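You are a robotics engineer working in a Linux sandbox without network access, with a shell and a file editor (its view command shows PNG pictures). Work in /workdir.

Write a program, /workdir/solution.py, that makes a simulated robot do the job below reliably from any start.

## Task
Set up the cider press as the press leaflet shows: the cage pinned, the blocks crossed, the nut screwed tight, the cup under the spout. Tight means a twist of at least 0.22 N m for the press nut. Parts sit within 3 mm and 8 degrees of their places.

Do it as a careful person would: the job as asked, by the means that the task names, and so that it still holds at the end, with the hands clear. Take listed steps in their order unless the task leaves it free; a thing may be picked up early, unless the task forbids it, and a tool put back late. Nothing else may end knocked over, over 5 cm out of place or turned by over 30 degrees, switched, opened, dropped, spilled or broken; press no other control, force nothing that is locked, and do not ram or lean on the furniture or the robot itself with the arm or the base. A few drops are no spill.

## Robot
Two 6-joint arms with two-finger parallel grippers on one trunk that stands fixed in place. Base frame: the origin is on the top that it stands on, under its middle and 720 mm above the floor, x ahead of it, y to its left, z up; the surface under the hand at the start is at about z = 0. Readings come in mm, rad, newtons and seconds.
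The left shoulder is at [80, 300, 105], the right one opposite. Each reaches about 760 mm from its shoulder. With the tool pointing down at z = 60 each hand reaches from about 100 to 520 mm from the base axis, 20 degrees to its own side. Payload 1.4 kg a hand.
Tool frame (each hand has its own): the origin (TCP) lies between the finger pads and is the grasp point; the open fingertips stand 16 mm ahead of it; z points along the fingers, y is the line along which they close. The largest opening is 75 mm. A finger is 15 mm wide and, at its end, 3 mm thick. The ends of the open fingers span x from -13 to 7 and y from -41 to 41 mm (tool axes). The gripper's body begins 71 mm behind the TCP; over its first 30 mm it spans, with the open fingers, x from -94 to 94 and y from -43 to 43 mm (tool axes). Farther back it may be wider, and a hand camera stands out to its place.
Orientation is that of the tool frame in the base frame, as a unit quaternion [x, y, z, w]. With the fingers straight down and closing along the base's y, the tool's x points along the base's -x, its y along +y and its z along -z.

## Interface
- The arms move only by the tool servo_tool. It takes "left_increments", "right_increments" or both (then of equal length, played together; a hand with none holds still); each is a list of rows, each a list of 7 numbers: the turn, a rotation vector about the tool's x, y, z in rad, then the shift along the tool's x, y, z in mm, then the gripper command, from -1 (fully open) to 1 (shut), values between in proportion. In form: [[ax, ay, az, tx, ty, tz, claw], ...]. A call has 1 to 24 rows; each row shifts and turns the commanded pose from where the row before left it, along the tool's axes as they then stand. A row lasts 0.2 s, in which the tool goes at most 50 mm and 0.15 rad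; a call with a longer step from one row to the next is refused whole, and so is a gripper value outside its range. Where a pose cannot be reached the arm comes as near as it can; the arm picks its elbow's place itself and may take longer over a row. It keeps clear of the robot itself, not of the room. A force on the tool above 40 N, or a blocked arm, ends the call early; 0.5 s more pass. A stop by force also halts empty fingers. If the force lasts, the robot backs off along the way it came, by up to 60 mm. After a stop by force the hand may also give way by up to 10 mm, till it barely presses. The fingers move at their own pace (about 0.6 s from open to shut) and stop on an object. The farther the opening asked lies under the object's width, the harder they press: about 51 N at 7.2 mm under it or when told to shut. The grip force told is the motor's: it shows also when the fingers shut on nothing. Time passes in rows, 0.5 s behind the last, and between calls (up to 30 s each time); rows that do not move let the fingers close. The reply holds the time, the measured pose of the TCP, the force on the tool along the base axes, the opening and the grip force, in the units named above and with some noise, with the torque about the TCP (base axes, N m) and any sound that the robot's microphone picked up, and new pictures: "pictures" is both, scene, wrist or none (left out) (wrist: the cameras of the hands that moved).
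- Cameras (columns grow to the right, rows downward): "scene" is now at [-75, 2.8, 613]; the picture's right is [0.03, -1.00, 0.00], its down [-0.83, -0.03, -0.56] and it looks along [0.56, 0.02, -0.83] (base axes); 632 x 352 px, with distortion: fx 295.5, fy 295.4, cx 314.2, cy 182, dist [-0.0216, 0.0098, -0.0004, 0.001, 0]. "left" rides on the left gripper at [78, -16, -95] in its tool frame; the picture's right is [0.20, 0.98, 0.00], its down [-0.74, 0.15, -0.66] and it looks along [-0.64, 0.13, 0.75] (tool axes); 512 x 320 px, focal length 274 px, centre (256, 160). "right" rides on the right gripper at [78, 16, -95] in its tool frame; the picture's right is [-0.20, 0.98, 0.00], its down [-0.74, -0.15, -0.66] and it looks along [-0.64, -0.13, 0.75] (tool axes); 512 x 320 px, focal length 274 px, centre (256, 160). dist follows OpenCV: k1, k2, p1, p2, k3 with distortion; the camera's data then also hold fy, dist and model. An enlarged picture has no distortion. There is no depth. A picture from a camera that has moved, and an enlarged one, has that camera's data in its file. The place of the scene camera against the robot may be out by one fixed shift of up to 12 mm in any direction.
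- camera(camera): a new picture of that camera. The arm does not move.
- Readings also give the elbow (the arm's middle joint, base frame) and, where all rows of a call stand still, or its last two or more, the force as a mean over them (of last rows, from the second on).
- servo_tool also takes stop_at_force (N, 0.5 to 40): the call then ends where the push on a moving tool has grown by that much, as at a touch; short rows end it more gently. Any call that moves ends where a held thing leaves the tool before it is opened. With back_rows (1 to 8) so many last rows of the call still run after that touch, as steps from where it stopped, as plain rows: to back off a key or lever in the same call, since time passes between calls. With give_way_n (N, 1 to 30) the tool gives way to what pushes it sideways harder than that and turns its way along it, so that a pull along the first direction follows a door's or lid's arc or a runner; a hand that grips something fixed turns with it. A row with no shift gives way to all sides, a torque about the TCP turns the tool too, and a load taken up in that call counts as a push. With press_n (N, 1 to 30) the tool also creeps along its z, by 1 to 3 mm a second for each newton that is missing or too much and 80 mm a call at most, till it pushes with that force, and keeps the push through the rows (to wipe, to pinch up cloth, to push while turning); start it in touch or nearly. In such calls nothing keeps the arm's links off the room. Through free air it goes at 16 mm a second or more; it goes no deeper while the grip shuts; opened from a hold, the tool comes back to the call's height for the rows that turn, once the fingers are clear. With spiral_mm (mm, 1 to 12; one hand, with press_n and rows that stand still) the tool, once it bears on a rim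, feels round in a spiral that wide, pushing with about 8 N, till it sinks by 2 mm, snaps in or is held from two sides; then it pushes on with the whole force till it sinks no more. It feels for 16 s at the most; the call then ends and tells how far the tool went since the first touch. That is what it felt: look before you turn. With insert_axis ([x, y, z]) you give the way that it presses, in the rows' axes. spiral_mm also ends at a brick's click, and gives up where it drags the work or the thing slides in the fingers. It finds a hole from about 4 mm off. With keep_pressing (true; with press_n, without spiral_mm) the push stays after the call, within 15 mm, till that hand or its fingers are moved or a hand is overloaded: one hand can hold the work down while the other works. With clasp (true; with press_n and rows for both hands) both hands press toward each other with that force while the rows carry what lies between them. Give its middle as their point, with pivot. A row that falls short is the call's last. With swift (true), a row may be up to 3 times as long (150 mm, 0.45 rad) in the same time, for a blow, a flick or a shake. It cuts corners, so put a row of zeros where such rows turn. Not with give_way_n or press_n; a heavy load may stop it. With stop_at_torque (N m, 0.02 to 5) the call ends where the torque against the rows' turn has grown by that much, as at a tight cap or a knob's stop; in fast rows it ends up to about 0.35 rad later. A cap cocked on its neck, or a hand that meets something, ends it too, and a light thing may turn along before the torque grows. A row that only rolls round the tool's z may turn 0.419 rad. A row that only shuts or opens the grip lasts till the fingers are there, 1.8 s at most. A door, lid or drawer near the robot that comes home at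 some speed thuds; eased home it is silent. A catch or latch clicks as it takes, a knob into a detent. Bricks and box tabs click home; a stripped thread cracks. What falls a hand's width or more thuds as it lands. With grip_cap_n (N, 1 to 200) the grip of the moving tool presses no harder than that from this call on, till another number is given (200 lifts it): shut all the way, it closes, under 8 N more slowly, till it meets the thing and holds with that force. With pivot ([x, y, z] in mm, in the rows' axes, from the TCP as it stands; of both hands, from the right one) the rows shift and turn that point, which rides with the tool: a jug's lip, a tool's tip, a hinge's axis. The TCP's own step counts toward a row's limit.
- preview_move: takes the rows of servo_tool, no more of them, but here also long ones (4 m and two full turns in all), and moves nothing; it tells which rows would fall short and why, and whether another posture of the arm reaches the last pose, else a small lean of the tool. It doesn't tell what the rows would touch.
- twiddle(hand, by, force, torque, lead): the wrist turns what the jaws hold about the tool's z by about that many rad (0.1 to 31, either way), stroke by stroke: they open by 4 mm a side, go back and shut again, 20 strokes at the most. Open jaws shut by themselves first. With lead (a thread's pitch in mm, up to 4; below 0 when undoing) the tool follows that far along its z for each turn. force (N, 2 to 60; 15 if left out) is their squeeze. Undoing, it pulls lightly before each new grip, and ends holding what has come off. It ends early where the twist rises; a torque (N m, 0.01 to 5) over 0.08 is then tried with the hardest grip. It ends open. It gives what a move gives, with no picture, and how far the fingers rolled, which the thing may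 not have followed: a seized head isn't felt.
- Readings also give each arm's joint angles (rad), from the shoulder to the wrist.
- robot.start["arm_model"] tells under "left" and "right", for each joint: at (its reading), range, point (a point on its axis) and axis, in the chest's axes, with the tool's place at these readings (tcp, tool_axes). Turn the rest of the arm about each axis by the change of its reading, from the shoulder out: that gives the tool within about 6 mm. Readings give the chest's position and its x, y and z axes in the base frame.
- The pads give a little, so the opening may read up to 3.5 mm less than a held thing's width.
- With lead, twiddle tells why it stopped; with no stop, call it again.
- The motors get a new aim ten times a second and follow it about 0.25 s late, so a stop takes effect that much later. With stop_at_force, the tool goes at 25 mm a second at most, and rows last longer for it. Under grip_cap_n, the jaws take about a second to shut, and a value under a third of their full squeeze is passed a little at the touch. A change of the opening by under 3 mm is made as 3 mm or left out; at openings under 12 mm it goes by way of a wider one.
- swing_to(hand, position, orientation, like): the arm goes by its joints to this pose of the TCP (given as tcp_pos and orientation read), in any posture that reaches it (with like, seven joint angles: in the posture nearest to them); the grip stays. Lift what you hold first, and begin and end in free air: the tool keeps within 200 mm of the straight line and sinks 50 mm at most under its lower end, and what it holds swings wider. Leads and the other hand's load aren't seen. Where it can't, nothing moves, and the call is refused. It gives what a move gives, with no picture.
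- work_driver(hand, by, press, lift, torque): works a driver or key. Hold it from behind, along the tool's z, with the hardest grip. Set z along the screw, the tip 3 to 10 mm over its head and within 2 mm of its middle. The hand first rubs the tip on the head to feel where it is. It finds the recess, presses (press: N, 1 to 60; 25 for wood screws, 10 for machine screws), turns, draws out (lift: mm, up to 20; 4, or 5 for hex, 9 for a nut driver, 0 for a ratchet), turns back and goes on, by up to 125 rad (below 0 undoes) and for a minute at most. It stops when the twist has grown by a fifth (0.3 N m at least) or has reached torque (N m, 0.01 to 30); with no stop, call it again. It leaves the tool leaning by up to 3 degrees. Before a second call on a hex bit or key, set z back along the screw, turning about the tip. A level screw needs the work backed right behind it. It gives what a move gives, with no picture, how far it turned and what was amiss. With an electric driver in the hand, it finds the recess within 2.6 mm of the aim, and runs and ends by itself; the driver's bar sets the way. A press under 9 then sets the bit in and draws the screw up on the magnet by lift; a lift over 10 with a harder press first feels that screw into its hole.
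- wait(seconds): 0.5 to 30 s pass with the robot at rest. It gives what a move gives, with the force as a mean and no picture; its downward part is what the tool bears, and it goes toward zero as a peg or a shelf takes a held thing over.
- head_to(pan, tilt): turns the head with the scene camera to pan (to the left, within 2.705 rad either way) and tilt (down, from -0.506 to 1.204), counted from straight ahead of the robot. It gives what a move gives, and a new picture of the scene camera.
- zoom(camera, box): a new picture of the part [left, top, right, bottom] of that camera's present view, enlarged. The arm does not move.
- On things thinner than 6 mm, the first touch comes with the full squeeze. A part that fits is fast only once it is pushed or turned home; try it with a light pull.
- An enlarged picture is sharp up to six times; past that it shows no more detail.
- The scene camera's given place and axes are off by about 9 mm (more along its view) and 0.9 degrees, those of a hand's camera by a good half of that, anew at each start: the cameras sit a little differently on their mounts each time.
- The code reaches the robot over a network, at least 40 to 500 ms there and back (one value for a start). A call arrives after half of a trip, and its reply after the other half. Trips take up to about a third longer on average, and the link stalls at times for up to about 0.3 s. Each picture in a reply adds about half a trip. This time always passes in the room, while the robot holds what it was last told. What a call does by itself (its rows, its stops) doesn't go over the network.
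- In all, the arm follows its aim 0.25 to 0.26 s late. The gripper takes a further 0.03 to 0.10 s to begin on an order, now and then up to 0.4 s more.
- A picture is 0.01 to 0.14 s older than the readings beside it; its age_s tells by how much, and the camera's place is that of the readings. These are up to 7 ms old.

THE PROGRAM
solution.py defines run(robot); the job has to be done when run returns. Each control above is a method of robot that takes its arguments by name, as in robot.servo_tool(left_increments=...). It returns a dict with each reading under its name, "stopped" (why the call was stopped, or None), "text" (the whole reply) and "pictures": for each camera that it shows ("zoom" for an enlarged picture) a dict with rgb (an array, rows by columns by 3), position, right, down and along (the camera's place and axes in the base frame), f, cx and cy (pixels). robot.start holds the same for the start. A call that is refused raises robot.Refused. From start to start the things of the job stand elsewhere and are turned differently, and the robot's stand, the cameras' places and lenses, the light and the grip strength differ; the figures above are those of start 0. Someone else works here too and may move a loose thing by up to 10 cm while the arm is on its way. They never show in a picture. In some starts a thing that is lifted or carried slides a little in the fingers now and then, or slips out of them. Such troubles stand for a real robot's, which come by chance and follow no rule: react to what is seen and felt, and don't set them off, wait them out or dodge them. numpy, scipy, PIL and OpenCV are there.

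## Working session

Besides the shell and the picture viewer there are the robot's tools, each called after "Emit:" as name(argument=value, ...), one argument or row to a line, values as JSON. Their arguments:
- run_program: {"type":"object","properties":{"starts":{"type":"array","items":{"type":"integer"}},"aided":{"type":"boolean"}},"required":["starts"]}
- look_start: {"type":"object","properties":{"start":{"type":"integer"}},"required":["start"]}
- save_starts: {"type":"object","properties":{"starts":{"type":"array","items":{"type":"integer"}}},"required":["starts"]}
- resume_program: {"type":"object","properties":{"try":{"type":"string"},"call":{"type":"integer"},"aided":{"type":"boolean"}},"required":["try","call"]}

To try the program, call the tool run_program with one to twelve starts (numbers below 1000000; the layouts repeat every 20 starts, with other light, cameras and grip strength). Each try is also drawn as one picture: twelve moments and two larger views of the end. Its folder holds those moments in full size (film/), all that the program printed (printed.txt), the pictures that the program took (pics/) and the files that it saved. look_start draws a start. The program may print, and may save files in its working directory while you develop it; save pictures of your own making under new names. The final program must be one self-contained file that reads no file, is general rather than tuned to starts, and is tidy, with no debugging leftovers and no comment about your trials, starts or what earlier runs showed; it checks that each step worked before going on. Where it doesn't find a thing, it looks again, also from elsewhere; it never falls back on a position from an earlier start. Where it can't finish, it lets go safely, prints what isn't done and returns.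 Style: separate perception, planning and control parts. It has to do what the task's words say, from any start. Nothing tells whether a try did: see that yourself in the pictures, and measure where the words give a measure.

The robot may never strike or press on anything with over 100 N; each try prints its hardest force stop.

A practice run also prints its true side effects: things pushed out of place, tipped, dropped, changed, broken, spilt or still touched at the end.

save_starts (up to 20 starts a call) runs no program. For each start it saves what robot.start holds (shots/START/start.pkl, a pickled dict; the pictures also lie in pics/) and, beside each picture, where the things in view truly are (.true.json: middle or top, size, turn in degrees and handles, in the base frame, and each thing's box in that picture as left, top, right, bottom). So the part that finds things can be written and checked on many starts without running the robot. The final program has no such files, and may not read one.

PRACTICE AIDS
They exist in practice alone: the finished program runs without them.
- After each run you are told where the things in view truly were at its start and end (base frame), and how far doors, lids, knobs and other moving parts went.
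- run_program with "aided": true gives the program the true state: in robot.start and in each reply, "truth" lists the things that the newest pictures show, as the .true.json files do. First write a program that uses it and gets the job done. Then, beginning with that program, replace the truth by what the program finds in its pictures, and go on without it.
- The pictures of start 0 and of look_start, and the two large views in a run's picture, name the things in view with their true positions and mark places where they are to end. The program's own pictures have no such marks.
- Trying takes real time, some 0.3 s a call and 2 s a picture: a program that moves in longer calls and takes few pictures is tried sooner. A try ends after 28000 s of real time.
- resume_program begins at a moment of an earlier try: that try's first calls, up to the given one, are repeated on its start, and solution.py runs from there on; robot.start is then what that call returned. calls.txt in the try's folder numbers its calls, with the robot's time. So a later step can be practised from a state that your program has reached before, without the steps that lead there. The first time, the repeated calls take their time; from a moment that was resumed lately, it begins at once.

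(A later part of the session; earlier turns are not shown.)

```bash
cd /workdir; cat src/g_plan.py
```

```text
# ======================================================================================
# Planning: grips, places and routes
# ======================================================================================

PARK = np.array([0.0, -0.55, 1.65, 0.65, np.pi / 2, 0.0])
PICK_ROOM, RELEASE_ROOM = 16, 6  # how much wider than the thing the fingers open
USUAL_ROOM, SCANT_ROOM = -1.0, -3.0  # the least free room, less the solids' slack
USUAL_LEAN, RIGHTING_LEAN, ANY_LEAN = 48, 66, 156  # of a grip, in degrees; the last two serve for what does not stand level
LEAST_DIP = 0.38  # the sine of the angle by which the fingers point down
FACE_HOLDS = {NUT: ((0, 8, 12.75), 25.5), LID: ((0, 54, 5.55), 11.1)}  # one pad on the top and one under the foot
HUB, STIR_RADIUS, FINGERTIP = 31, 32.0, np.array([1.3, 0.0, TIP])


class Trouble(Exception):
    """A step did not go as planned."""


def room_solids():
    """The table top and the shelves beside it."""
    s = Shape()
    s.brick((-300, 900), (-900, 900), (-200, 0), slack=-2.5)
    s.brick((-300, 900), (-900, -650), (0, 900))
    return Solids.joined([s.finish().solids, STAND])


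ROOM = room_solids()


def turns(count):
    return [pose(R=rz(2 * np.pi * n / count)) for n in range(count)]


def spins(kind):
    """The turns after which a thing is the same for the hand."""
    return turns(kind.folds or 24)


def upright(T):
    return tilt(T) < 0.8


class Grip:
    """A way to hold a thing: the tool's pose in the thing's frame, and the width between the pads."""

    def __init__(self, tool, width, cost=0.0):
        self.tool, self.width, self.cost = tool, width, cost

    def opening(self, room):
        return min(round(self.width + room), 75)


def holds(kind):
    """Where the pads may take a thing: (point, heading of the fingers' flat side, width, cost)."""
    if kind in HALVES:
        return [((70.26 * math.cos(a), 70.26 * math.sin(a), 85 - depth), a + side, 10, 0.7 * (a - np.pi / 2) ** 2 + 3 / depth)
                for a in np.radians(np.arange(10, 180, 20)) for side in (np.pi / 2, -np.pi / 2) for depth in (8, 11)]
    if kind is LID:
        return [((0, KNOB_Y, 21.5), heading(T), 15, 0) for T in turns(48)]
    if kind is BLOCK:
        return [((x, 0, z), 0, 22, (x / 45) ** 2 + z / 30) for x in range(-36, 37, 6) for z in (13, 16.5)]
    if kind is PLATE:
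        return [((x, 0, 6.5), 0, 48, (x / 30) ** 2) for x in (0, 10, -10, 20, -20, 30, -30, 38, -38)]
    if kind is NUT:
        return ([((0, 0, 15), yaw, HUB, yaw ** 2) for yaw in (0, 0.25, -0.25, 0.5)]
                + [((x, 0, 16), 0, 9.6, 1.0) for x in (31, -31)])
    height, width = {PIN: (62, 17), WASHER: (5.5, 35), CUP: (27, 56)}[kind]
    return [((0, 0, height), 0, width, 0)]


@functools.lru_cache(None)
def grips(kind, most):
    """The grips on a kind of thing that lean by at most so many degrees."""
    found, leans = [], np.radians(np.arange(-most, most + 1, 3 if kind is LID else 6))
    for ((x, y, z), yaw, width, cost), lean in itertools.product(holds(kind), leans):
        under_pad = 5.7 * abs(math.sin(lean)) + 4 * math.cos(lean)
        tool = tool_pose([x, y, max(z, under_pad + 1.2)], yaw, lean) @ pose(-PAD)
        if gripper_solids("left", width + 1).at(tool).gap_to(kind.shape.solids, 2) > -1.6:
            found.append(Grip(tool, width, cost + (lean - 0.1) ** 2))
    if kind in HALVES and most == ANY_LEAN:
        found += [Grip(pose([0, 0, 85], ry(np.pi)) @ grip.tool, grip.width, grip.cost + 0.3) for grip in found]
    if kind in FACE_HOLDS and most == ANY_LEAN:
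        point, width = FACE_HOLDS[kind]
        found += [Grip(pose(point, rx(-np.pi / 2)) @ tool_pose([0, 0, 0], yaw, lean) @ pose(-PAD), width, lean ** 2)
                  for yaw in (0, np.pi) for lean in np.radians(np.arange(-48, 49, 8))]
    return found


def swung(q, angle):
    """The posture with the whole arm swung up about the shoulder."""
    return np.maximum(q - [0, angle, 0, 0, 0, 0], np.minimum(JOINT_LOW + 0.6, q))


def raised(hand, q, height):
    """The posture with the pads straight above where they are. Higher up, the tool has to lean outward for that."""
    frames = link_frames(hand, q)
    pads, across = frames[-1] @ pose(PAD), frames[0][:3, 1]
    for lean, room in ((0, 0.15), (height / 800, 0.1), (height / 400, 0.03)):
        higher = inverse(hand, pose(pads[:3, 3] + height * UP, rot(-across * lean) @ pads[:3, :3]) @ pose(-PAD))
        if joint_room(higher) > min(room, joint_room(q) - 0.02):
            return higher
    return swung(q, height / 350)


def near_pose(T, grip):
    """From here the open hand goes straight to a grip on a thing at this pose."""
    tool, away = T @ grip.tool, 1.2 * UP - np.sign(grip.tool[2, 2]) * T[:3, 2]
    return shifted(tool, 24 * unit(away - (away @ tool[:3, 1]) * tool[:3, 1]))


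def posture_cost(q):
    room = joint_room(q)
    if room < 0.01 or abs(q[4] - np.pi / 2) > 1.1:
        return np.inf
    return (12 * max(0.25 - room, 0) ** 2 + 350 * max(0.11 - room, 0) ** 2
            + 0.15 * (q[4] - np.pi / 2) ** 2 + 0.03 * q[5] ** 2 + 0.6 * max(1.1 - q[2], 0) + 4 * max(q[0] - 1.4, 0))


def own_room(hand, q, front):
    """The free room between an arm's links and the solids that ride with its tool."""
    frames = link_frames(hand, q)
    links, front = [link.at(F) for link, F in zip(LINKS[:3], frames)], front.at(frames[-1])
    return min(front.gap_to(link, 20) + spare for link, spare in zip(links, (1, 10, -2)))


def pointing(hand, point, turn, lean):
    """The tool's pose with the shut fingers' tip at a point, leaning away from the shoulder but for a turn."""
    return tool_pose(point, math.atan2(point[1] - 300 * SIDE[hand], point[0] - 60) + turn, lean) @ pose(-FINGERTIP)


def stirring(nut, R, angle):
    """The tool's pose with the shut fingers' tip on the circle of the nut's wings, just under them."""
    return pose(nut[:3, 3] + rz(angle) @ [STIR_RADIUS, 0, 10] - R @ FINGERTIP, R)


class Site:
    """Where a thing is taken up or put down.

    goal: gives its pose there, by the latest estimate; spins: the turns of that pose that do as well;
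    way: the shifts by which it comes or goes, the farthest first; room: how much wider than it the fingers open;
    landmarks: the things that the goal goes by; ahead: solids that will be in the way by the time it is used.
    """

    def __init__(self, planner, thing, goal, way, room, turned=None, landmarks=(), ahead=()):
        self.thing, self.goal, self.way, self.room, self.landmarks = thing, goal, way, room, landmarks
        self.spins, self.planner = turned or spins(thing.kind), planner
        self.poses = [goal() @ spin for spin in self.spins]
        self.obstacles = {hand: Solids.joined([planner.obstacles(hand, [thing]), *ahead]) for hand in SIDE}
        self.reach, self.best = functools.lru_cache(None)(self.reach), functools.lru_cache(None)(self.best)

    def reach(self, hand, grip):
        """The poses that the arm reaches with this grip, as (cost, index), the cheapest first."""
        found = []
        for index, T in enumerate(self.poses):
            tool, cost = T @ grip.tool, 0.0
            if -tool[2, 2] > LEAST_DIP:
                for spot in (shifted(tool, self.way[0]), shifted(tool, 24 * UP), tool):
                    cost = max(cost, self.planner.effort(hand, spot)) if cost < np.inf else cost
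                found.append((cost + self.planner.reluctance(hand, tool) if cost < np.inf else cost, index))
        return sorted(f for f in found if f[0] < np.inf)

    def bound(self, hand, grip):
        return min(self.reach(hand, grip), default=[np.inf])[0]

    def clearance(self, hand, grip, T):
        tool, near, own = T @ grip.tool, near_pose(T, grip), self.thing.shape.solids.at(T)
        wide, least = grip.opening(self.room), 8.0
        checks = [(tool, wide, 0)] + [(shifted(tool, shift), round(grip.width), 0) for shift in self.way]
        for spot, gap, wanted in checks + [(near, wide, 2)]:
            q = inverse(hand, spot)
            least = min(least, -9 if q is None else self.planner.clearance(hand, q, gap, self.obstacles[hand], most=14) - wanted)
            if least < -4:
                return least
        if least > 1.5 and self.planner.hover_pose(hand, near, wide, self.obstacles[hand]) is near:
            least = 1.5
        return min(least, *(gripper_solids(hand, wide).at(spot).gap_to(own, 8) + 1.5 for spot in (tool, near)))

    def opening(self, hand, grip, T):
        """How far the fingers can open here to let go."""
        for room in (PICK_ROOM, 11):
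            fingers = gripper_solids(hand, grip.opening(room))
            if all(fingers.at(spot).gap_to(self.obstacles[hand], 4) > 2 for spot in (T @ grip.tool, near_pose(T, grip))):
                return grip.opening(room)
        return grip.opening(RELEASE_ROOM)

    def hidden(self, hand, grip, T):
        """The share of the thing that the arm hides from the head on the way here."""
        T = shifted(T, self.way[min(1, len(self.way) - 1)])
        arm = [arm_solids(hand, inverse(hand, T @ grip.tool)), gripper_solids(hand, round(grip.width)).at(T @ grip.tool)]
        return Solids.joined(arm).hide(apply(T, self.thing.shape.skin[::4]), self.planner.world.head).mean()

    def best(self, hand, grip, least=None):
        """The cost and the index of the pose with which this grip does best here, with at least so much room."""
        best, least = (np.inf, None), least or self.planner.least_room
        for cost, index in self.reach(hand, grip):
            if cost >= best[0]:
                break
            room = self.clearance(hand, grip, self.poses[index])
            cost += 0.06 * max(5 - room, 0) ** 2 if room > least else np.inf
            if cost < best[0] and self.landmarks and self.thing.kind in (PLATE, WASHER, NUT, CUP):
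                cost += 2 * max(self.hidden(hand, grip, self.poses[index]) - 0.5, 0)
            best = min(best, (cost, index), key=lambda b: b[0])
        return best


def cheapest(sites, choices, limit=np.inf, count=1):
    """The few (cost, hand, grip) that do best at all these sites."""
    bounds = []
    for hand, grip in choices:
        bound = grip.cost
        for site in sites:
            bound += site.bound(hand, grip) if bound < limit else 0
        bounds.append((bound, hand, grip))
    found = []
    for bound, hand, grip in sorted(bounds, key=lambda b: b[0]):
        if bound >= (found[-1][0] if len(found) == count else limit):
            break
        cost = grip.cost
        for site in sites:
            cost += site.best(hand, grip)[0] if cost < limit else 0
        if cost < limit:
            found = sorted(found + [(cost, hand, grip)], key=lambda f: f[0])[:count]
    return found


class Transfer:
    """One hand takes a thing from a site; `spot` is where it puts it down to take it anew, if it has to."""

    def __init__(self, cost, hand, grip, pick, spot=None):
        self.cost, self.hand, self.grip, self.thing, self.spot = cost, hand, grip, pick.thing, spot
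        self.spin, self.way = pick.spins[pick.best(hand, grip)[1]], pick.way


class Planner:
    REGRIP_COST = 1.6

    def __init__(self, world):
        self.world, self.shunned, self.least_room = world, [], USUAL_ROOM

    def posture(self, hand, tool):
        """The joints' readings at a tool pose, as their ends go by those; None beyond the arm's length."""
        q = inverse(hand, tool)
        return None if q is None or q[2] < FOREARM_BEND + 0.25 else self.world.joints_to_read(hand, tool)

    def effort(self, hand, tool):
        return posture_cost(self.posture(hand, tool))

    def reluctance(self, hand, tool):
        """The extra cost of a tool pose like those at which something has gone wrong."""
        twists = [twist_between(T, tool) for other, T in self.shunned if other == hand and norm((T - tool)[:3, 3]) < 35]
        return sum(2.0 for twist in twists if norm(twist[3:]) < 0.25)

    def parked(self, hand):
        return abs(self.world.joints(hand) - PARK).max() < 0.12

    def obstacles(self, hand, apart=(), parked=True):
        """What an arm has to keep clear of. The other arm counts as parked, or else as it stands."""
        world, other = self.world, next(h for h in SIDE if h != hand)
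        parts = [ROOM] + ([arm_solids(other, PARK)] if parked else [world.robot_solids([other])])
        for thing in world.things:
            if thing not in apart and not thing.hand:
                solids = world.solids(thing)
                solids.slack = solids.slack - 2.5 * (thing.kind in BOARDS)
                parts.append(solids)
        return Solids.joined(parts)

    def clearance(self, hand, q, gap, obstacles, load=None, most=30.0):
        """The free room round an arm and its load, which is given in tool axes. The arm keeps clear of its own links by
        its readings, so room toward them goes by those, and counts fivefold."""
        frames = link_frames(hand, q)
        front = Solids.joined([gripper_solids(hand, gap), load]) if load else gripper_solids(hand, gap)
        links = Solids.joined([link.at(F) for link, F in zip(LINKS[1:], frames[1:])])
        own = own_room(hand, self.world.joints_to_read(hand, frames[-1]), front)
        return min(front.at(frames[-1]).gap_to(obstacles, most), links.gap_to(obstacles, most), max(own, 5 * own - 24))

    def passable(self, hand, tools, gap, obstacles, least=2.0):
        return all(self.effort(hand, T) < 1.5 and self.clearance(hand, inverse(hand, T), gap, obstacles, most=8) > least
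                   for T in tools)

    def hover_pose(self, hand, near, gap, obstacles):
        """A little way back from a near pose, where the hand's camera has a good view; that pose if there is no room."""
        q = inverse(hand, near)
        for T in () if q is None else (near @ pose([0, 0, -42]), forward(hand, raised(hand, q, 38)), near @ pose([0, 0, -20])):
            if joint_room(self.posture(hand, T)) > 0.04 and self.clearance(hand, inverse(hand, T), gap, obstacles, most=7) > 6:
                return T
        return near

    # ---- bringing things from place to place

    def lift(self, kind, T):
        """The shifts by which a thing leaves a place on the table or in a holder, the farthest first."""
        return [55 * T[:3, 2], 36 * T[:3, 2], 15 * T[:3, 2]] if kind is PIN and upright(T) else [30 * UP]

    def pick_site(self, thing, way=None, ahead=()):
        T = self.world.pose(thing)
        return Site(self, thing, lambda: T, self.lift(thing.kind, T) if way is None else way, PICK_ROOM, ahead=ahead)

    def spot_site(self, thing, spot, room=PICK_ROOM, ahead=()):
        return Site(self, thing, lambda: spot, self.lift(thing.kind, spot), room, ahead=ahead)

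    def spots(self, thing, down=None):
        """Free and level places where a thing may be put down, upright or with another of its directions down: a few
        for each heading. An upright pin needs a holder."""
        world, shape, lying = self.world, thing.shape, down is not None
< truncated lines 306-335 >
...pick.thing), limit)), None)

    def transfer(self, pick, place, ahead=()):
        """The best way to bring a thing to a site, with a stop on the table if need be; None if there is none.
        If solids are ahead, it always stops, where they will leave it within reach."""
        thing, choices = pick.thing, self.choices(pick.thing)
        best = None if ahead else next((Transfer(*found, pick) for found in cheapest([place, pick], choices)), None)
        if best and (thing.kind is PIN or best.cost < self.REGRIP_COST + 1):
            return best
        firsts, seconds = ([found for hand in SIDE for found in cheapest([site], [c for c in choices if c[0] == hand], count=14)]
                           for site in (pick, place))
        for spot in self.spots(thing) if firsts and seconds else ():
            limit = (best.cost if best else np.inf) - self.REGRIP_COST
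            site = self.spot_site(thing, spot, ahead=ahead)
            for later, _, _ in cheapest([site, place], [f[1:] for f in seconds], limit - min(f[0] for f in firsts)):
                for cost, hand, grip in cheapest([site, pick], [f[1:] for f in firsts], limit - later):
                    best = Transfer(cost + later + self.REGRIP_COST, hand, grip, pick, spot)
        return best

    def layings(self, pick, down):
        """Ways to take a fallen thing and to let it go with one of its directions down, as (cost, hand, grip, site)."""
        thing, downs = pick.thing, np.array([spin[:3, :3] @ unit(down) for spin in pick.spins])
        usable = [grip for grip in grips(thing.kind, ANY_LEAN) if (downs @ grip.tool[:3, 2]).max() > LEAST_DIP]
        firsts = [found[1:] for hand in SIDE for found in cheapest([pick], [(hand, grip) for grip in usable], count=20)]
        for site in (self.spot_site(thing, spot) for spot in self.spots(thing, down)) if firsts else ():
            yield from ((*found, site) for found in cheapest([site, pick], firsts))

    def tipping(self, pick):
        """How to let a fallen thing go so that it tips toward upright; None if there is no way."""
        for down in pick.thing.kind.tips:
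            found = sorted(self.layings(pick, down), key=lambda f: f[0]) if -down[2] > pick.goal()[2, 2] + 0.4 else ()
            for cost, hand, grip, site in found:
                return Transfer(cost + 2 * self.REGRIP_COST, hand, grip, pick, site.goal())

    def turning_round(self, pick, place):
        """How to lay a fallen thing down elsewhere so that a transfer suits it; None if there is no way."""
        found = [(cost + later[0], hand, grip, site) for cost, hand, grip, site in self.layings(pick, -pick.goal()[2, :3])
                 for later in cheapest([site], self.choices(pick.thing))]
        return next((Transfer(cost + 2 * self.REGRIP_COST, hand, grip, pick, site.goal())
                     for cost, hand, grip, site in sorted(found, key=lambda f: f[0])[:20]
                     if self.transfer(site, place) or self.tipping(site)), None)

    def bringing(self, pick, place):
        """The first move of the best way to bring a thing to a site; None if there is none."""
        plan = self.transfer(pick, place)
        if upright(pick.goal()) or (plan and plan.cost < 6):
            return plan
        plans = [plan, self.tipping(pick)]
        return min(filter(None, plans), key=lambda p: p.cost) if any(plans) else self.turning_round(pick, place)

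    def aside(self, thing, grip, preferred=()):
        """A site where a held thing can be put down; None if there is none."""
        sites = (self.spot_site(thing, spot, RELEASE_ROOM) for spot in itertools.chain(preferred, self.spots(thing)))
        return next((site for site in sites if site.best(thing.hand, grip)[0] < 4), None)

    def slid(self, thing, shift):
        """A thing's pose when it lies level after a shift along the table."""
        T = self.world.pose(thing)
        ground = np.median(self.world.ground(apply(T, thing.shape.skin) + shift))
        return pose([*(self.world.centre(thing) + shift)[:2], ground], rz(heading(T)))

    def slides(self, thing):
        """The shifts along the table that bring a thing within easy reach, the handiest first."""
        world, T, shape = self.world, self.world.pose(thing), thing.shape
        centre, floor = world.centre(thing), np.quantile(world.ground(apply(T, shape.skin)), 0.7)
        others = Solids.joined([STAND] + [world.solids(t) for t in world.things if t is not thing and t.kind not in BOARDS])
        for shift in sorted((length * turn[:3, 0] for length in (60, 110) for turn in turns(12)),
                            key=lambda shift: norm((centre + shift)[:2] - [400, 20]) + 0.7 * norm(shift)):
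            grounds = [world.ground(apply(T, shape.skin) + share * shift) for share in (0.6, 1)]
            path = [shape.solids.at(shifted(T, share * shift + 2 * UP)).gap_to(others) for share in (0.3, 0.6, 1)]
            if np.max(grounds) < floor + 4 and np.ptp(grounds[1]) < 2 and min(path) > 5:
                if cheapest([self.spot_site(thing, self.slid(thing, shift))], self.choices(thing), 2.5):
                    yield shift

    def drag(self, thing):
        """For a thing with a hole that no grip reaches: the hand, its pose with a fingertip in that hole, and the shift
        that brings the thing within reach; None if there is none."""
        hole, shifts = apply(self.world.pose(thing), 2 * thing.shape.centre) - 3 * UP, list(self.slides(thing))
        obstacles = {hand: self.obstacles(hand, [thing]) for hand in SIDE}
        tools = [(hand, pointing(hand, hole, turn, lean)) for lean in (0.4, 0.55, 0.25, 0.7, -0.3, -0.5, -0.65)
                 for turn in (0, 0.3, -0.3, 0.6, -0.6, 0.9, -0.9, 1.2, -1.2) for hand in SIDE]
        for least in (6, 2, self.least_room):
            fitting = [(hand, T) for hand, T in tools if self.passable(hand, [T, shifted(T, 20 * UP)], 0, obstacles[hand], least)]
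            for shift, (hand, T) in itertools.product(shifts, sorted(fitting, key=lambda f: self.reluctance(*f))):
                if self.passable(hand, [shifted(T, s) for s in (shift / 2, shift, shift + 20 * UP)], 0, obstacles[hand], least):
                    return hand, T, shift

    # ---- turning the nut

    def stir(self, nut):
        """The hand and the tool's orientation with which a fingertip can go round the nut."""
        T, found = self.world.pose(nut), []
        for hand, turn, lean in itertools.product(SIDE, (0, 0.3, -0.3, 0.6, -0.6), (0.45, 0.55, 0.7)):
            R = pointing(hand, T[:3, 3], turn, lean)[:3, :3]
            tools = [shifted(stirring(T, R, a), z * UP) for a in np.arange(8) * np.pi / 4 for z in (0, 30)]
            found.append((max(self.effort(hand, tool) for tool in tools) + 3 * lean + 0.3 * turn ** 2, hand, R, tools))
        for _, hand, R, tools in sorted(found, key=lambda f: f[0]):
            if self.passable(hand, tools, 0, self.obstacles(hand, [nut])):
                return hand, R
        raise Trouble("no finger can go round the nut")

    def stroke(self, nut):
        """How to take the nut by its hub so as to turn it farthest clockwise, and how far that is."""
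        pick, step, found = self.pick_site(nut, [24 * UP]), 0.15, []
        for hand, grip in self.choices(nut):
            for cost, index in pick.reach(hand, grip) if grip.width == HUB else ():
                tools = (pick.poses[index] @ pose(R=rz(-step * n)) @ grip.tool for n in range(1, 23))
                easy = itertools.takewhile(lambda T: max(self.effort(hand, shifted(T, z * UP)) for z in (0, 28)) < 0.8, tools)
                found.append((cost + grip.cost + 0.8 * self.parked(hand), hand, grip, index, list(easy)))
        best = (np.inf, None, 0.0)
        for cost, hand, grip, index, tools in sorted(found, key=lambda f: f[0] - 2 * step * len(f[4])):
            if cost - 2 * step * len(tools) < best[0] and pick.clearance(hand, grip, pick.poses[index]) > 1:
                free = list(itertools.takewhile(lambda T: self.passable(
                    hand, [T, shifted(T, 28 * UP)], grip.opening(PICK_ROOM), pick.obstacles[hand]), tools))
                if len(free) > 1 and cost - 2 * step * len(free) < best[0]:
                    best = (cost - 2 * step * len(free), (hand, grip, pick.spins[index]), step * len(free))
        if best[1] is None:
            raise Trouble("no grip can turn the nut")
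        return (*best[1], best[2])

    # ---- moving through free air

    def route(self, hand, goal, load=None):
        """The postures by which an arm gets to a goal posture, each with its share of the wanted room."""
        world = self.world
        start, obstacles = world.joints(hand), self.obstacles(hand, parked=False)
        solids = load and load.shape.solids.at(world.filter.value[load])
        wanted, gap = 16 + 2 * min(world.doubt(hand), 15), round(world.gap[hand])

        @functools.lru_cache(None)
        def room(q):
            return min(self.clearance(hand, np.array(q), gap, obstacles, solids, wanted), wrist_reach(q) / 2 - 20)

        least, best = min(room(tuple(start)), room(tuple(goal)), 6) - 2, (np.inf, None)
        vias = [[(height, raised(hand, q, height)) for height in (0, 30, 60, 100, 150, 220)]
                + [(40 + 400 * angle, swung(q, angle)) for angle in (0.2, 0.4, 0.7, 1.2)] for q in (start, goal)]
        for (a, first), (b, second) in sorted(itertools.product(*vias), key=lambda pair: pair[0][0] + pair[1][0]):
            corners, cost, chain = [start, first, second, goal], 0.06 * (a + b), []
            for A, B in zip(corners, corners[1:]):
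                steps = math.ceil(norm((B - A) * [500, 500, 400, 250, 200, 110]) / 18 - 0.01)
                chain += [tuple(A + (B - A) * (n + 1) / steps) for n in range(steps)]
            for q in chain[2::4] + chain[::4] + chain[1::2]:
                if cost < best[0]:
                    cost += 14 * (1 - room(q) / wanted) ** 2 + 60 * (room(q) < least) if room(q) > min(least, 0) else np.inf
            best = min(best, (cost, chain), key=lambda c: c[0])
        if best[1] is None:
            raise Trouble("there is no free route")
        return [(np.array(q), room(q) / wanted) for q in best[1]]

    def view(self, hand, point, distance=330.0):
        """A posture with room to spare from which the hand's camera sees a point; None if there is none."""
        obstacles, mount = self.obstacles(hand), self.world.filter.value[hand, "mount"]
        outward = math.atan2(point[1] - 300 * SIDE[hand], point[0] - 60)
        others = [self.world.solids(t) for t in self.world.things
                  if t.kind not in BOARDS and norm(self.world.centre(t) - point) > 60]
        blockers, found = Solids.joined(others + [STAND]), []
        for turn, lean, far in itertools.product((0, 0.5, -0.5, 1, -1, 1.6, -1.6), (0.15, 0.4, 0.65, -0.15), (1, 0.8, 1.25)):
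            T = tool_pose([0, 0, 0], outward + turn, lean)
            T = shifted(T, point - apply(T @ mount, np.array([0, 0.2, 1]) * distance * far))
            if self.effort(hand, T) < 2 and not blockers.hide(np.array([point]), apply(T, mount[:3, 3]))[0]:
                found.append((self.effort(hand, T) + 0.2 * abs(turn) + lean ** 2 + abs(far - 1), tuple(inverse(hand, T))))
        wanted = 20 + 2 * min(self.world.doubt(hand), 15)
        postures = (np.array(q) for _, q in sorted(found))
        return next((q for q in postures if self.clearance(hand, q, 75, obstacles, most=60) > wanted), None)


# ======================================================================================
# Planning: the leaflet's steps
# ======================================================================================

PIN_FOOT, LID_FOOT, LID_TOP, PLATE_TOP, NUT_SEAT = 84.4, 108.4, 119.55, 175.55, 185.7
THREAD_START, PITCH = 196.0, 1.75
CUP_OUT, BLOCK_OUT = 140.5, 32.0
STACKED = (LID, BLOCK, PLATE, WASHER)
GUIDED = (PIN, PLATE, WASHER, NUT)  # the eyes or the spindle keep these from shifting


class Step:
    """One part's place in the frame of the press, and the shifts (in the part's frame) by which it gets there."""

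    def __init__(self, name, kind, at, yaw, way):
        self.name, self.kind, self.place, self.way = name, kind, pose(at, rz(yaw)), np.array(way, float)
        self.spins = turns(24) if kind is NUT else spins(kind)
        self.tries, self.passed = 0, False

    def lies_on(self, other):
        if other.kind in HALVES:
            return self.kind in (HIGH_HALF, PIN) and self is not other
        return self.kind in STACKED and other.kind in STACKED and self.place[2, 3] > other.place[2, 3]

    def misfit(self, T, goal):
        """How far a part at this pose is from its goal: sideways, upward and in angle."""
        spin = self.nearest_spin(T, goal)
        points = [self.kind.shape.centre] + [(x, 0, 56) for x in (EYE_X, -EYE_X) if self.kind in HALVES]
        shifts = apply(T, points) - apply(goal @ spin, points)
        angle = norm(rotvec((inv(goal @ spin) @ T)[:3, :3])) if len(self.spins) < 3 else tilt(inv(goal) @ T)
        return np.linalg.norm(shifts[:, :2], axis=1).max(), shifts[0, 2], angle

    def nearest_spin(self, T, goal):
        return max(self.spins, key=lambda spin: np.trace(inv(goal @ spin) @ T))


def leaflet_steps():
    """The halves are aimed a little beyond their places, as they settle toward the arm when it lets go."""
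    half_way, pin_way = [(0, 12, 78), (0, 12, 25), (0, 12, 4)], [(0, 0, 64), (0, 0, 43), (0, 0, 20), (0, 0, 5)]
    lid_way, block_way = np.array([(0, 17, 58), (0, 0.2, 34), (0, 0.5, 16), (0, 0.5, 5)]), [(0, 14, 45), (0, 0, 27), (0, 0, 4)]
    return [Step("the low-eyed cage half", LOW_HALF, (0, 0, FLOOR), 0, half_way + [(0.6, 0, 2.5)]),
            Step("the high-eyed cage half", HIGH_HALF, (0, 0, FLOOR), np.pi, half_way + [(-0.6, 0, 2.5)]),
            Step("the far locking pin", PIN, (EYE_X, 0, PIN_FOOT), 0, pin_way),
            Step("the locking pin by the spout", PIN, (-EYE_X, 0, PIN_FOOT), 0, pin_way),
            Step("the far lid", LID, (0, 0, LID_FOOT), -np.pi / 2, lid_way),
            Step("the near lid", LID, (0, 0, LID_FOOT), np.pi / 2, lid_way + (0, 0.6, 0)),
            Step("the left lower block", BLOCK, (0, BLOCK_OUT, LID_TOP), 0, block_way),
            Step("the right lower block", BLOCK, (0, -BLOCK_OUT, LID_TOP), np.pi, block_way),
            Step("the far upper block", BLOCK, (BLOCK_OUT, 0, LID_TOP + 22), -np.pi / 2, block_way),
            Step("the near upper block", BLOCK, (-BLOCK_OUT, 0, LID_TOP + 22), np.pi / 2, block_way),
            Step("the thrust plate", PLATE, (0, 0, LID_TOP + 44), 0, [(0, 0, 64), (0, 0, 49), (0, 0, 28), (0, 0, 5)]),
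            Step("the washer", WASHER, (0, 0, PLATE_TOP), 0, [(0, 0, 52), (0, 0, 37), (0, 0, 18), (0, 0, 4)]),
            Step("the press nut", NUT, (0, 0, THREAD_START + 0.7), 0, [(0, 0, 30), (0, 0, 15.5), (0, 0, 6)]),
            Step("the cup", CUP, (-CUP_OUT, 0, 0), 0, [(-28, 0, 70), (-28, 0, 3), (0, 0, 3)])]
```

```bash
cd /workdir; sed -n 300,340p src/g_plan.py; cat src/j_job.py
```

```text
        return Site(self, thing, lambda: spot, self.lift(thing.kind, spot), room, ahead=ahead)

    def spots(self, thing, down=None):
        """Free and level places where a thing may be put down, upright or with another of its directions down: a few
        for each heading. An upright pin needs a holder."""
        world, shape, lying = self.world, thing.shape, down is not None
        others = Solids.joined([STAND] + [world.solids(t) for t in world.things if t is not thing and t.kind not in BOARDS])
        if thing.kind is PIN and not lying:
            holders = [world.pose(board) @ pose([*at, BOARD_TOP]) for board in world.of_kind(CAGE_BOARD) for at in PIN_HOLDERS]
            yield from (T for T in holders if shape.solids.at(T).gap_to(others) > 5)
            return
        grid = np.array([[x, y, 0.0] for x in range(150, 500, 25) for y in range(-450, 451, 25)])
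        stance = pose(R=facing_down(down) if lying else None)
        stance = shifted(stance, -apply(stance, shape.centre) * [1, 1, 0] - apply(stance, shape.hull)[:, 2].min() * UP)
        foot = shape.skin[apply(stance, shape.skin)[:, 2] < 5][::3]
        regions = ([290, 40, 0], 3), ([250, -330, 0], 5), (world.centre(thing) * [1, 1, 0], 6)
        room = 30 if lying else 15
        for turn in turns(12)[:12 if lying else 12 // (thing.kind.folds or 12)]:
            taken = []
            for middle, count in regions if len(world.of_kind(*BOARDS)) == 2 else regions[:1]:
                for point in grid[np.argsort(np.linalg.norm(grid - middle, axis=1))[:200]]:
                    if len(taken) < count and all(norm(point - other) > 60 for other in taken):
                        T = shifted(turn @ stance, point)
                        if shape.solids.at(shifted(T, 5 * UP)).gap_to(others, room + 1) > room:
                            heights = np.array([world.ground(apply(T, foot) + 10 * spin[:3, 0]) for spin in turns(4)])
                            if np.ptp(heights) < 2.5:
                                taken.append(point)
                                yield shifted(T, heights.mean() * UP)

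    def choices(self, thing):
        most = USUAL_LEAN if tilt(self.world.pose(thing)) < 0.35 else RIGHTING_LEAN
        return [(hand, grip) for hand in SIDE for grip in grips(thing.kind, most)]

    def taking(self, pick, limit=np.inf):
        """The best way just to take a thing; None if there is none."""
        return next((Transfer(*found, pick) for found in cheapest([pick], self.choices(pick.thing), limit)), None)

    def transfer(self, pick, place, ahead=()):
        """The best way to bring a thing to a site, with a stop on the table if need be; None if there is none.
        If solids are ahead, it always stops, where they will leave it within reach."""
        thing, choices = pick.thing, self.choices(pick.thing)


# ======================================================================================
# The job
# ======================================================================================

MOST_TRIES, MOST_TROUBLES, MOST_NUT_MOVES = 7, 16, 24


class Job:
    def __init__(self, robot):
        self.world = World(robot.start)
        self.watcher, self.planner, self.arms = Watcher(robot, self.world), Planner(self.world), Arms(robot, self.world)
        self.skills = Skills(self.world, self.watcher, self.planner, self.arms)
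        self.steps, self.tight = leaflet_steps(), False

    # ---- finding things

    def begin(self):
        """Finds the things with the head; then each hand's camera looks at them, which ties the arms to the head."""
        world, watcher = self.world, self.watcher
        for hand in SIDE:
            watcher.calibrate(Picture(self.arms.readings["pictures"][hand], hand))
        self.skills.unfold()
        watcher.aim_head()
        watcher.survey()
        for hand in SIDE:
            own = [world.centre(t) for t in world.of_kind(*PARTS) if (world.centre(t)[1] > 0) == (hand == "left")]
            views = [(np.median(own, axis=0), 370)] if own else []
            for point, distance in views + [(world.centre(press), 330) for press in world.of_kind(PRESS)]:
                picture = self.skills.look_from(hand, point, distance)
                if picture:
                    watcher.calibrate(picture)
                    watcher.observe(picture, most=10)
        self.look_round(PRESS, *PARTS)

    def look_round(self, *kinds):
        """While things of these kinds are missing, the hands look wherever the head does not see."""
        watcher, tried = self.watcher, []
        while set(kinds) & set(watcher.missing()) and len(tried) < 12:
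            spots = np.array([p for p in watcher.unseen if all(norm(p - other) > 90 for other in tried)])
            if not len(spots):
                return
            point = spots[(np.linalg.norm(spots[:, None] - spots, axis=-1) < 110).sum(1).argmax()]
            tried.append(point)
            if picture := self.skills.look_from("left" if point[1] > 0 else "right", point):
                watcher.observe(picture)
                watcher.search(picture, (point[:2] - 150, point[:2] + 150))

    def look_for(self, kind):
        """Looks for things of a kind on the table, and also on the press if one has fallen."""
        self.skills.park()
        self.watcher.survey()
        for press in self.world.of_kind(PRESS) if kind in self.watcher.fallen and kind in self.watcher.missing() else ():
            self.watcher.search_fall(self.world.centre(press))
        self.look_round(kind)

    def look_again(self, kind):
        """Looks for the things of a kind, doubting those that did not show very well, and at each loose one from near by."""
        for thing in self.loose(kind):
            thing.doubted = thing.evidence < SURE_FIND
        self.look_for(kind)
        for thing in self.loose(kind):
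            centre = self.world.centre(thing)
            if picture := self.skills.look_from("left" if centre[1] > 0 else "right", centre, 280):
                self.watcher.observe(picture, [thing])

    def review(self):
        """With the arms out of the way, looks closely at the press and at all that is in place."""
        world, press = self.world, self.press()
        self.skills.park()
        if cup := self.occupant(self.steps[-1]):
            world.loosen(cup, 2.0)
            self.watcher.zoom_on(world.centre(cup) + [20, 0, 0], 60, [press, cup])
        self.watcher.zoom_on(apply(world.pose(press), [-30, 0, 110]), 130, [press, *filter(None, map(self.occupant, self.steps))])
        for step in self.steps:
            thing = self.occupant(step)
            if thing and not thing.seated and step.kind not in (PIN, NUT):
                off, lean = abs(self.height(thing) - step.place[2, 3]), tilt(world.pose(thing))
                if off < 2.8 and lean < 0.05 or (step.kind is CUP and off < 6 and lean < 0.1):
                    world.seat(thing, press, step.place[2, 3])

    # ---- what is where

    def press(self):
        if not self.world.of_kind(PRESS):
            raise Trouble("the press is not found")
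        return self.world.of_kind(PRESS)[0]

    def height(self, thing):
        return (inv(self.world.pose(self.press())) @ self.world.pose(thing))[2, 3]

    def goal(self, step):
        """A part's place. The second half goes by the first. A pin goes by the eyes; once in them it draws the cage along."""
        world, T = self.world, self.world.pose(self.press()) @ step.place
        if step.kind is HIGH_HALF and (low := self.occupant(self.steps[0])):
            return pose([*(0.7 * world.pose(low) + 0.3 * T)[:2, 3], T[2, 3]], rz(heading(world.pose(low)) + np.pi))
        if step.kind is PIN and all(halves := self.halves()) and all(norm((world.pose(p) - T)[:3, 3]) > 13 for p in world.of_kind(PIN)):
            eyes = [apply(world.pose(half), [side * step.place[0, 3], 0, 56]) for half, side in zip(halves, (1, -1))]
            return pose([*(0.35 * eyes[0] + 0.65 * eyes[1])[:2], T[2, 3]], T[:3, :3])
        return T

    def occupant(self, step):
        """The thing that is at a step's place, well or badly; None if there is none."""
        goal = self.world.pose(self.press()) @ step.place
        for thing in self.world.of_kind(step.kind):
            sideways, upward, angle = step.misfit(self.world.pose(thing), goal)
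            if not (thing.lost or thing.hand) and sideways < 16 and -14 < upward < 32 and angle < 0.6:
                return thing

    def halves(self):
        return [self.occupant(step) for step in self.steps if step.kind in HALVES]

    def loose(self, kind):
        placed = [self.occupant(step) for step in self.steps if step.kind is kind]
        return [thing for thing in self.world.of_kind(kind) if not thing.lost and thing not in placed]

    def in_place(self, step):
        """Tells whether a step is done. A part that has just been put down is held to closer limits than the task's."""
        thing = self.occupant(step)
        if not thing or step.kind is NUT:
            return bool(thing) and self.tight and abs(self.height(thing) - NUT_SEAT) < 3
        sideways, upward, angle = step.misfit(self.world.pose(thing), self.goal(step))
        share = 0.95 if step.kind in GUIDED or self.covers(step) else np.clip(0.45 + 0.15 * step.tries, 0.8 * step.passed, 0.95)
        fits = sideways < (5 if step.kind in GUIDED else 3 * share) and abs(upward) < 3 + 2 * step.passed and angle < 0.14 * share
        step.passed |= fits
        return fits

    def covers(self, step):
        """The steps whose parts lie on top of this one's, the highest first."""
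        return [other for other in reversed(self.steps) if other.lies_on(step) and self.occupant(other)]

    def locked(self, step):
        """The pins hold the cage, and the nut holds the stack."""
        holders = [s for s in self.steps if s.kind is (PIN if step.kind in HALVES else NUT if step.kind in STACKED else None)]
        return bool(holders) and all(map(self.occupant, holders))

    def next_step(self):
        """The first step that is not done. A part that lies about right is left so once its tries are spent."""
        for step in self.steps:
            if not (self.in_place(step) or self.locked(step) or (step.tries == MOST_TRIES and self.occupant(step))):
                return step

    def way(self, step):
        """The shifts by which a part comes to its place. A lid has to pass both the spindle and the cage."""
        goal, aside = self.goal(step), np.zeros(3)
        if step.kind is LID and all(halves := self.halves()):
            aside[:2] = 0.5 * np.mean([(self.world.pose(half) - goal)[:2, 3] for half in halves], axis=0)
        return step.way @ goal[:3, :3].T + aside

    def landmarks(self, step):
        """The press, and the parts that a step's part has to fit between."""
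        kinds = HALVES + (LID,) if step.kind is LID else HALVES if step.kind in HALVES + (PIN,) else ()
        return [self.press(), *filter(None, (self.occupant(s) for s in self.steps if s.kind in kinds and s is not step))]

    def site(self, step, thing, way=None, turned=None):
        return Site(self.planner, thing, lambda: self.goal(step), self.way(step) if way is None else way, RELEASE_ROOM,
                    turned or step.spins, self.landmarks(step))

    # ---- doing a step

    def plan(self, step):
        """The best way to bring a part to a step's place. One that lies on the press comes first."""
        world, planner, there = self.world, self.planner, self.occupant(step)
        picks = [planner.pick_site(there, self.way(step))] if there else map(planner.pick_site, self.loose(step.kind))
        axis, plans = world.pose(self.press())[:2, 3], [planner.bringing(pick, self.site(step, pick.thing)) for pick in picks]
        return min(filter(None, plans), default=None,
                   key=lambda plan: plan.cost - 10 * (norm(world.centre(plan.thing)[:2] - axis) < 105))

    def pull_near(self, kind):
        for thing in self.loose(kind) if kind in (PLATE, WASHER) else ():
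            if how := self.planner.drag(thing):
                self.skills.drag(thing, *how)

    def dare_more(self, _):
        self.planner.least_room = SCANT_ROOM

    def make_room(self):
        """Parts that lie so near the press that it would bar the hand once it is built up are moved away first."""
        world, planner, press = self.world, self.planner, self.world.pose(self.press())
        for kind, step in {step.kind: step for step in self.steps[2:]}.items():
            ahead = [s.kind.shape.solids.at(press @ s.place) for s in self.steps[:self.steps.index(step)]]
            for thing in self.loose(kind):
                if norm((world.centre(thing) - press[:3, 3])[:2]) < 290 and not planner.taking(planner.pick_site(thing, ahead=ahead), 3.5):
                    if plan := planner.transfer(planner.pick_site(thing), self.site(step, thing), ahead):
                        self.skills.take(plan)
                        self.skills.put(planner.spot_site(thing, plan.spot, RELEASE_ROOM), surely=False)

    def bring(self, step):
        """Takes a part, anew from a spot on the table if no one grip will do, and puts it in its place."""
        skills = self.skills
        for _ in range(5):
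            self.planner.least_room = USUAL_ROOM
            plan = self.plan(step)
            for remedy in (self.look_again, self.pull_near, self.dare_more, self.pull_near):
                if not plan:
                    remedy(step.kind)
                    plan = self.plan(step)
            if not plan:
                raise Trouble(f"no {step.kind.name} is found within reach")
            skills.take(plan)
            if plan.spot is None:
                return skills.put(self.site(step, plan.thing))
            skills.put(self.planner.spot_site(plan.thing, plan.spot, RELEASE_ROOM), surely=False)
            if tilt(plan.spot) > 0.1:
                plan.thing.fallen = True
                self.recover()
        raise Trouble(f"no grip on the {step.kind.name} suits its place")

    def take_up(self, thing, way):
        plan = self.planner.taking(self.planner.pick_site(thing, way))
        if not plan:
            raise Trouble(f"the fingers cannot get at the {thing.kind.name}")
        self.skills.take(plan)

    def adjust(self, step, thing):
        """Lifts a part a little and puts it right."""
        self.take_up(thing, [3 * UP])
        return self.skills.put(self.site(step, thing, [3 * UP], [step.nearest_spin(self.world.pose(thing), self.goal(step))]))

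    def screw(self, step, nut):
        """Runs the nut down till about a turn is left, and does the rest in a grip, which does not push the press."""
        def turns_left():
            return (min(self.height(nut), THREAD_START - PITCH * nut.turns) - NUT_SEAT) / PITCH

        self.watcher.find_turn(nut, [self.watcher.scene_picture(self.world.centre(nut), 65)])
        for _ in range(MOST_NUT_MOVES):
            if turns_left() > 1.5:
                self.skills.stir(nut, 2 * np.pi * min(turns_left() - 0.85, 3.0), self.landmarks(step))
            elif self.skills.stroke(nut, self.landmarks(step)):
                self.tight = True
                return
        raise Trouble("the nut does not seat")

    def do(self, step):
        thing = self.occupant(step)
        sideways, upward, angle = step.misfit(self.world.pose(thing), self.goal(step)) if thing else (np.inf,) * 3
        if step.kind is NUT and thing and (thing.turns or (sideways < 3 and upward < 3 and angle < 0.12)):
            return self.screw(step, thing)
        for other in self.covers(step):
            if cover := self.occupant(other):
                other.passed = False
                self.take_up(cover, self.way(other))
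                self.skills.set_down(cover)
        near = sideways < 8 and abs(upward) < 3 and step.kind not in (PIN, NUT)
        if not (self.adjust(step, thing) if near else self.bring(step)):
            raise Trouble(f"{step.name} does not show in its place")

    def recover(self):
        """Gets the hands free and clear, and looks at everything anew."""
        world, skills, watcher = self.world, self.skills, self.watcher
        for hand in SIDE:
            skills.withdraw(hand)
            if self.arms.load[hand]:
                skills.set_down(self.arms.load[hand])
        skills.park()
        world.jolt(1.0, 0.02)
        for thing in [thing for thing in world.things if thing.fallen]:
            world.things.remove(thing)
            watcher.fallen.add(thing.kind)
            watcher.search_fall(world.centre(thing))
        watcher.survey()

    def advance(self):
        """Does the first step that is not done. Tells whether there is more to do."""
        if not self.world.of_kind(PRESS):
            self.look_for(PRESS)
        self.review()
        step = self.next_step()
        if not step or step.tries == MOST_TRIES:
            return False
        if step is self.steps[0]:
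            self.make_room()
        unsure = any(thing.evidence < GOOD_FIND for thing in self.loose(step.kind))
        if step.tries in ((1, 3, 5) if unsure else (2, 4)) and not self.occupant(step):
            self.look_again(step.kind)
        step.tries, step.passed = step.tries + 1, False
        self.do(step)
        return True

    def leave(self):
        """Lets go of whatever is still held, as low as the hand gets, and takes the hands clear."""
        for hand in SIDE:
            if self.arms.load[hand]:
                thing = self.arms.load[hand]
                drop = apply(self.world.pose(thing), thing.shape.hull)[:, 2].min()
                self.arms.glide(hand, [shifted(self.world.tool(hand), -drop * UP)], SLOW, stop_at_force=8)
                self.arms.release(hand, self.arms.width[hand] + PICK_ROOM)
                self.skills.withdraw(hand)
        self.skills.park()

    def report(self):
        found = self.world.of_kind(PRESS)
        left = [step.name for step in self.steps if not (found and self.in_place(step))]
        print("Not done: " + ", ".join(left) + "." if left else "The press is set up.")

    def run(self):
        action, troubles = self.begin, 0
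        while action and troubles < MOST_TROUBLES:
            try:
                action = None if action() is False else self.advance
            except Trouble as trouble:
                print(f"Trouble: {trouble}.")
                action, troubles = self.recover, troubles + 1
        try:
            self.leave()
        except Trouble as trouble:
            print(f"Trouble: {trouble}.")
        self.report()


def run(robot):
    Job(robot).run()
```

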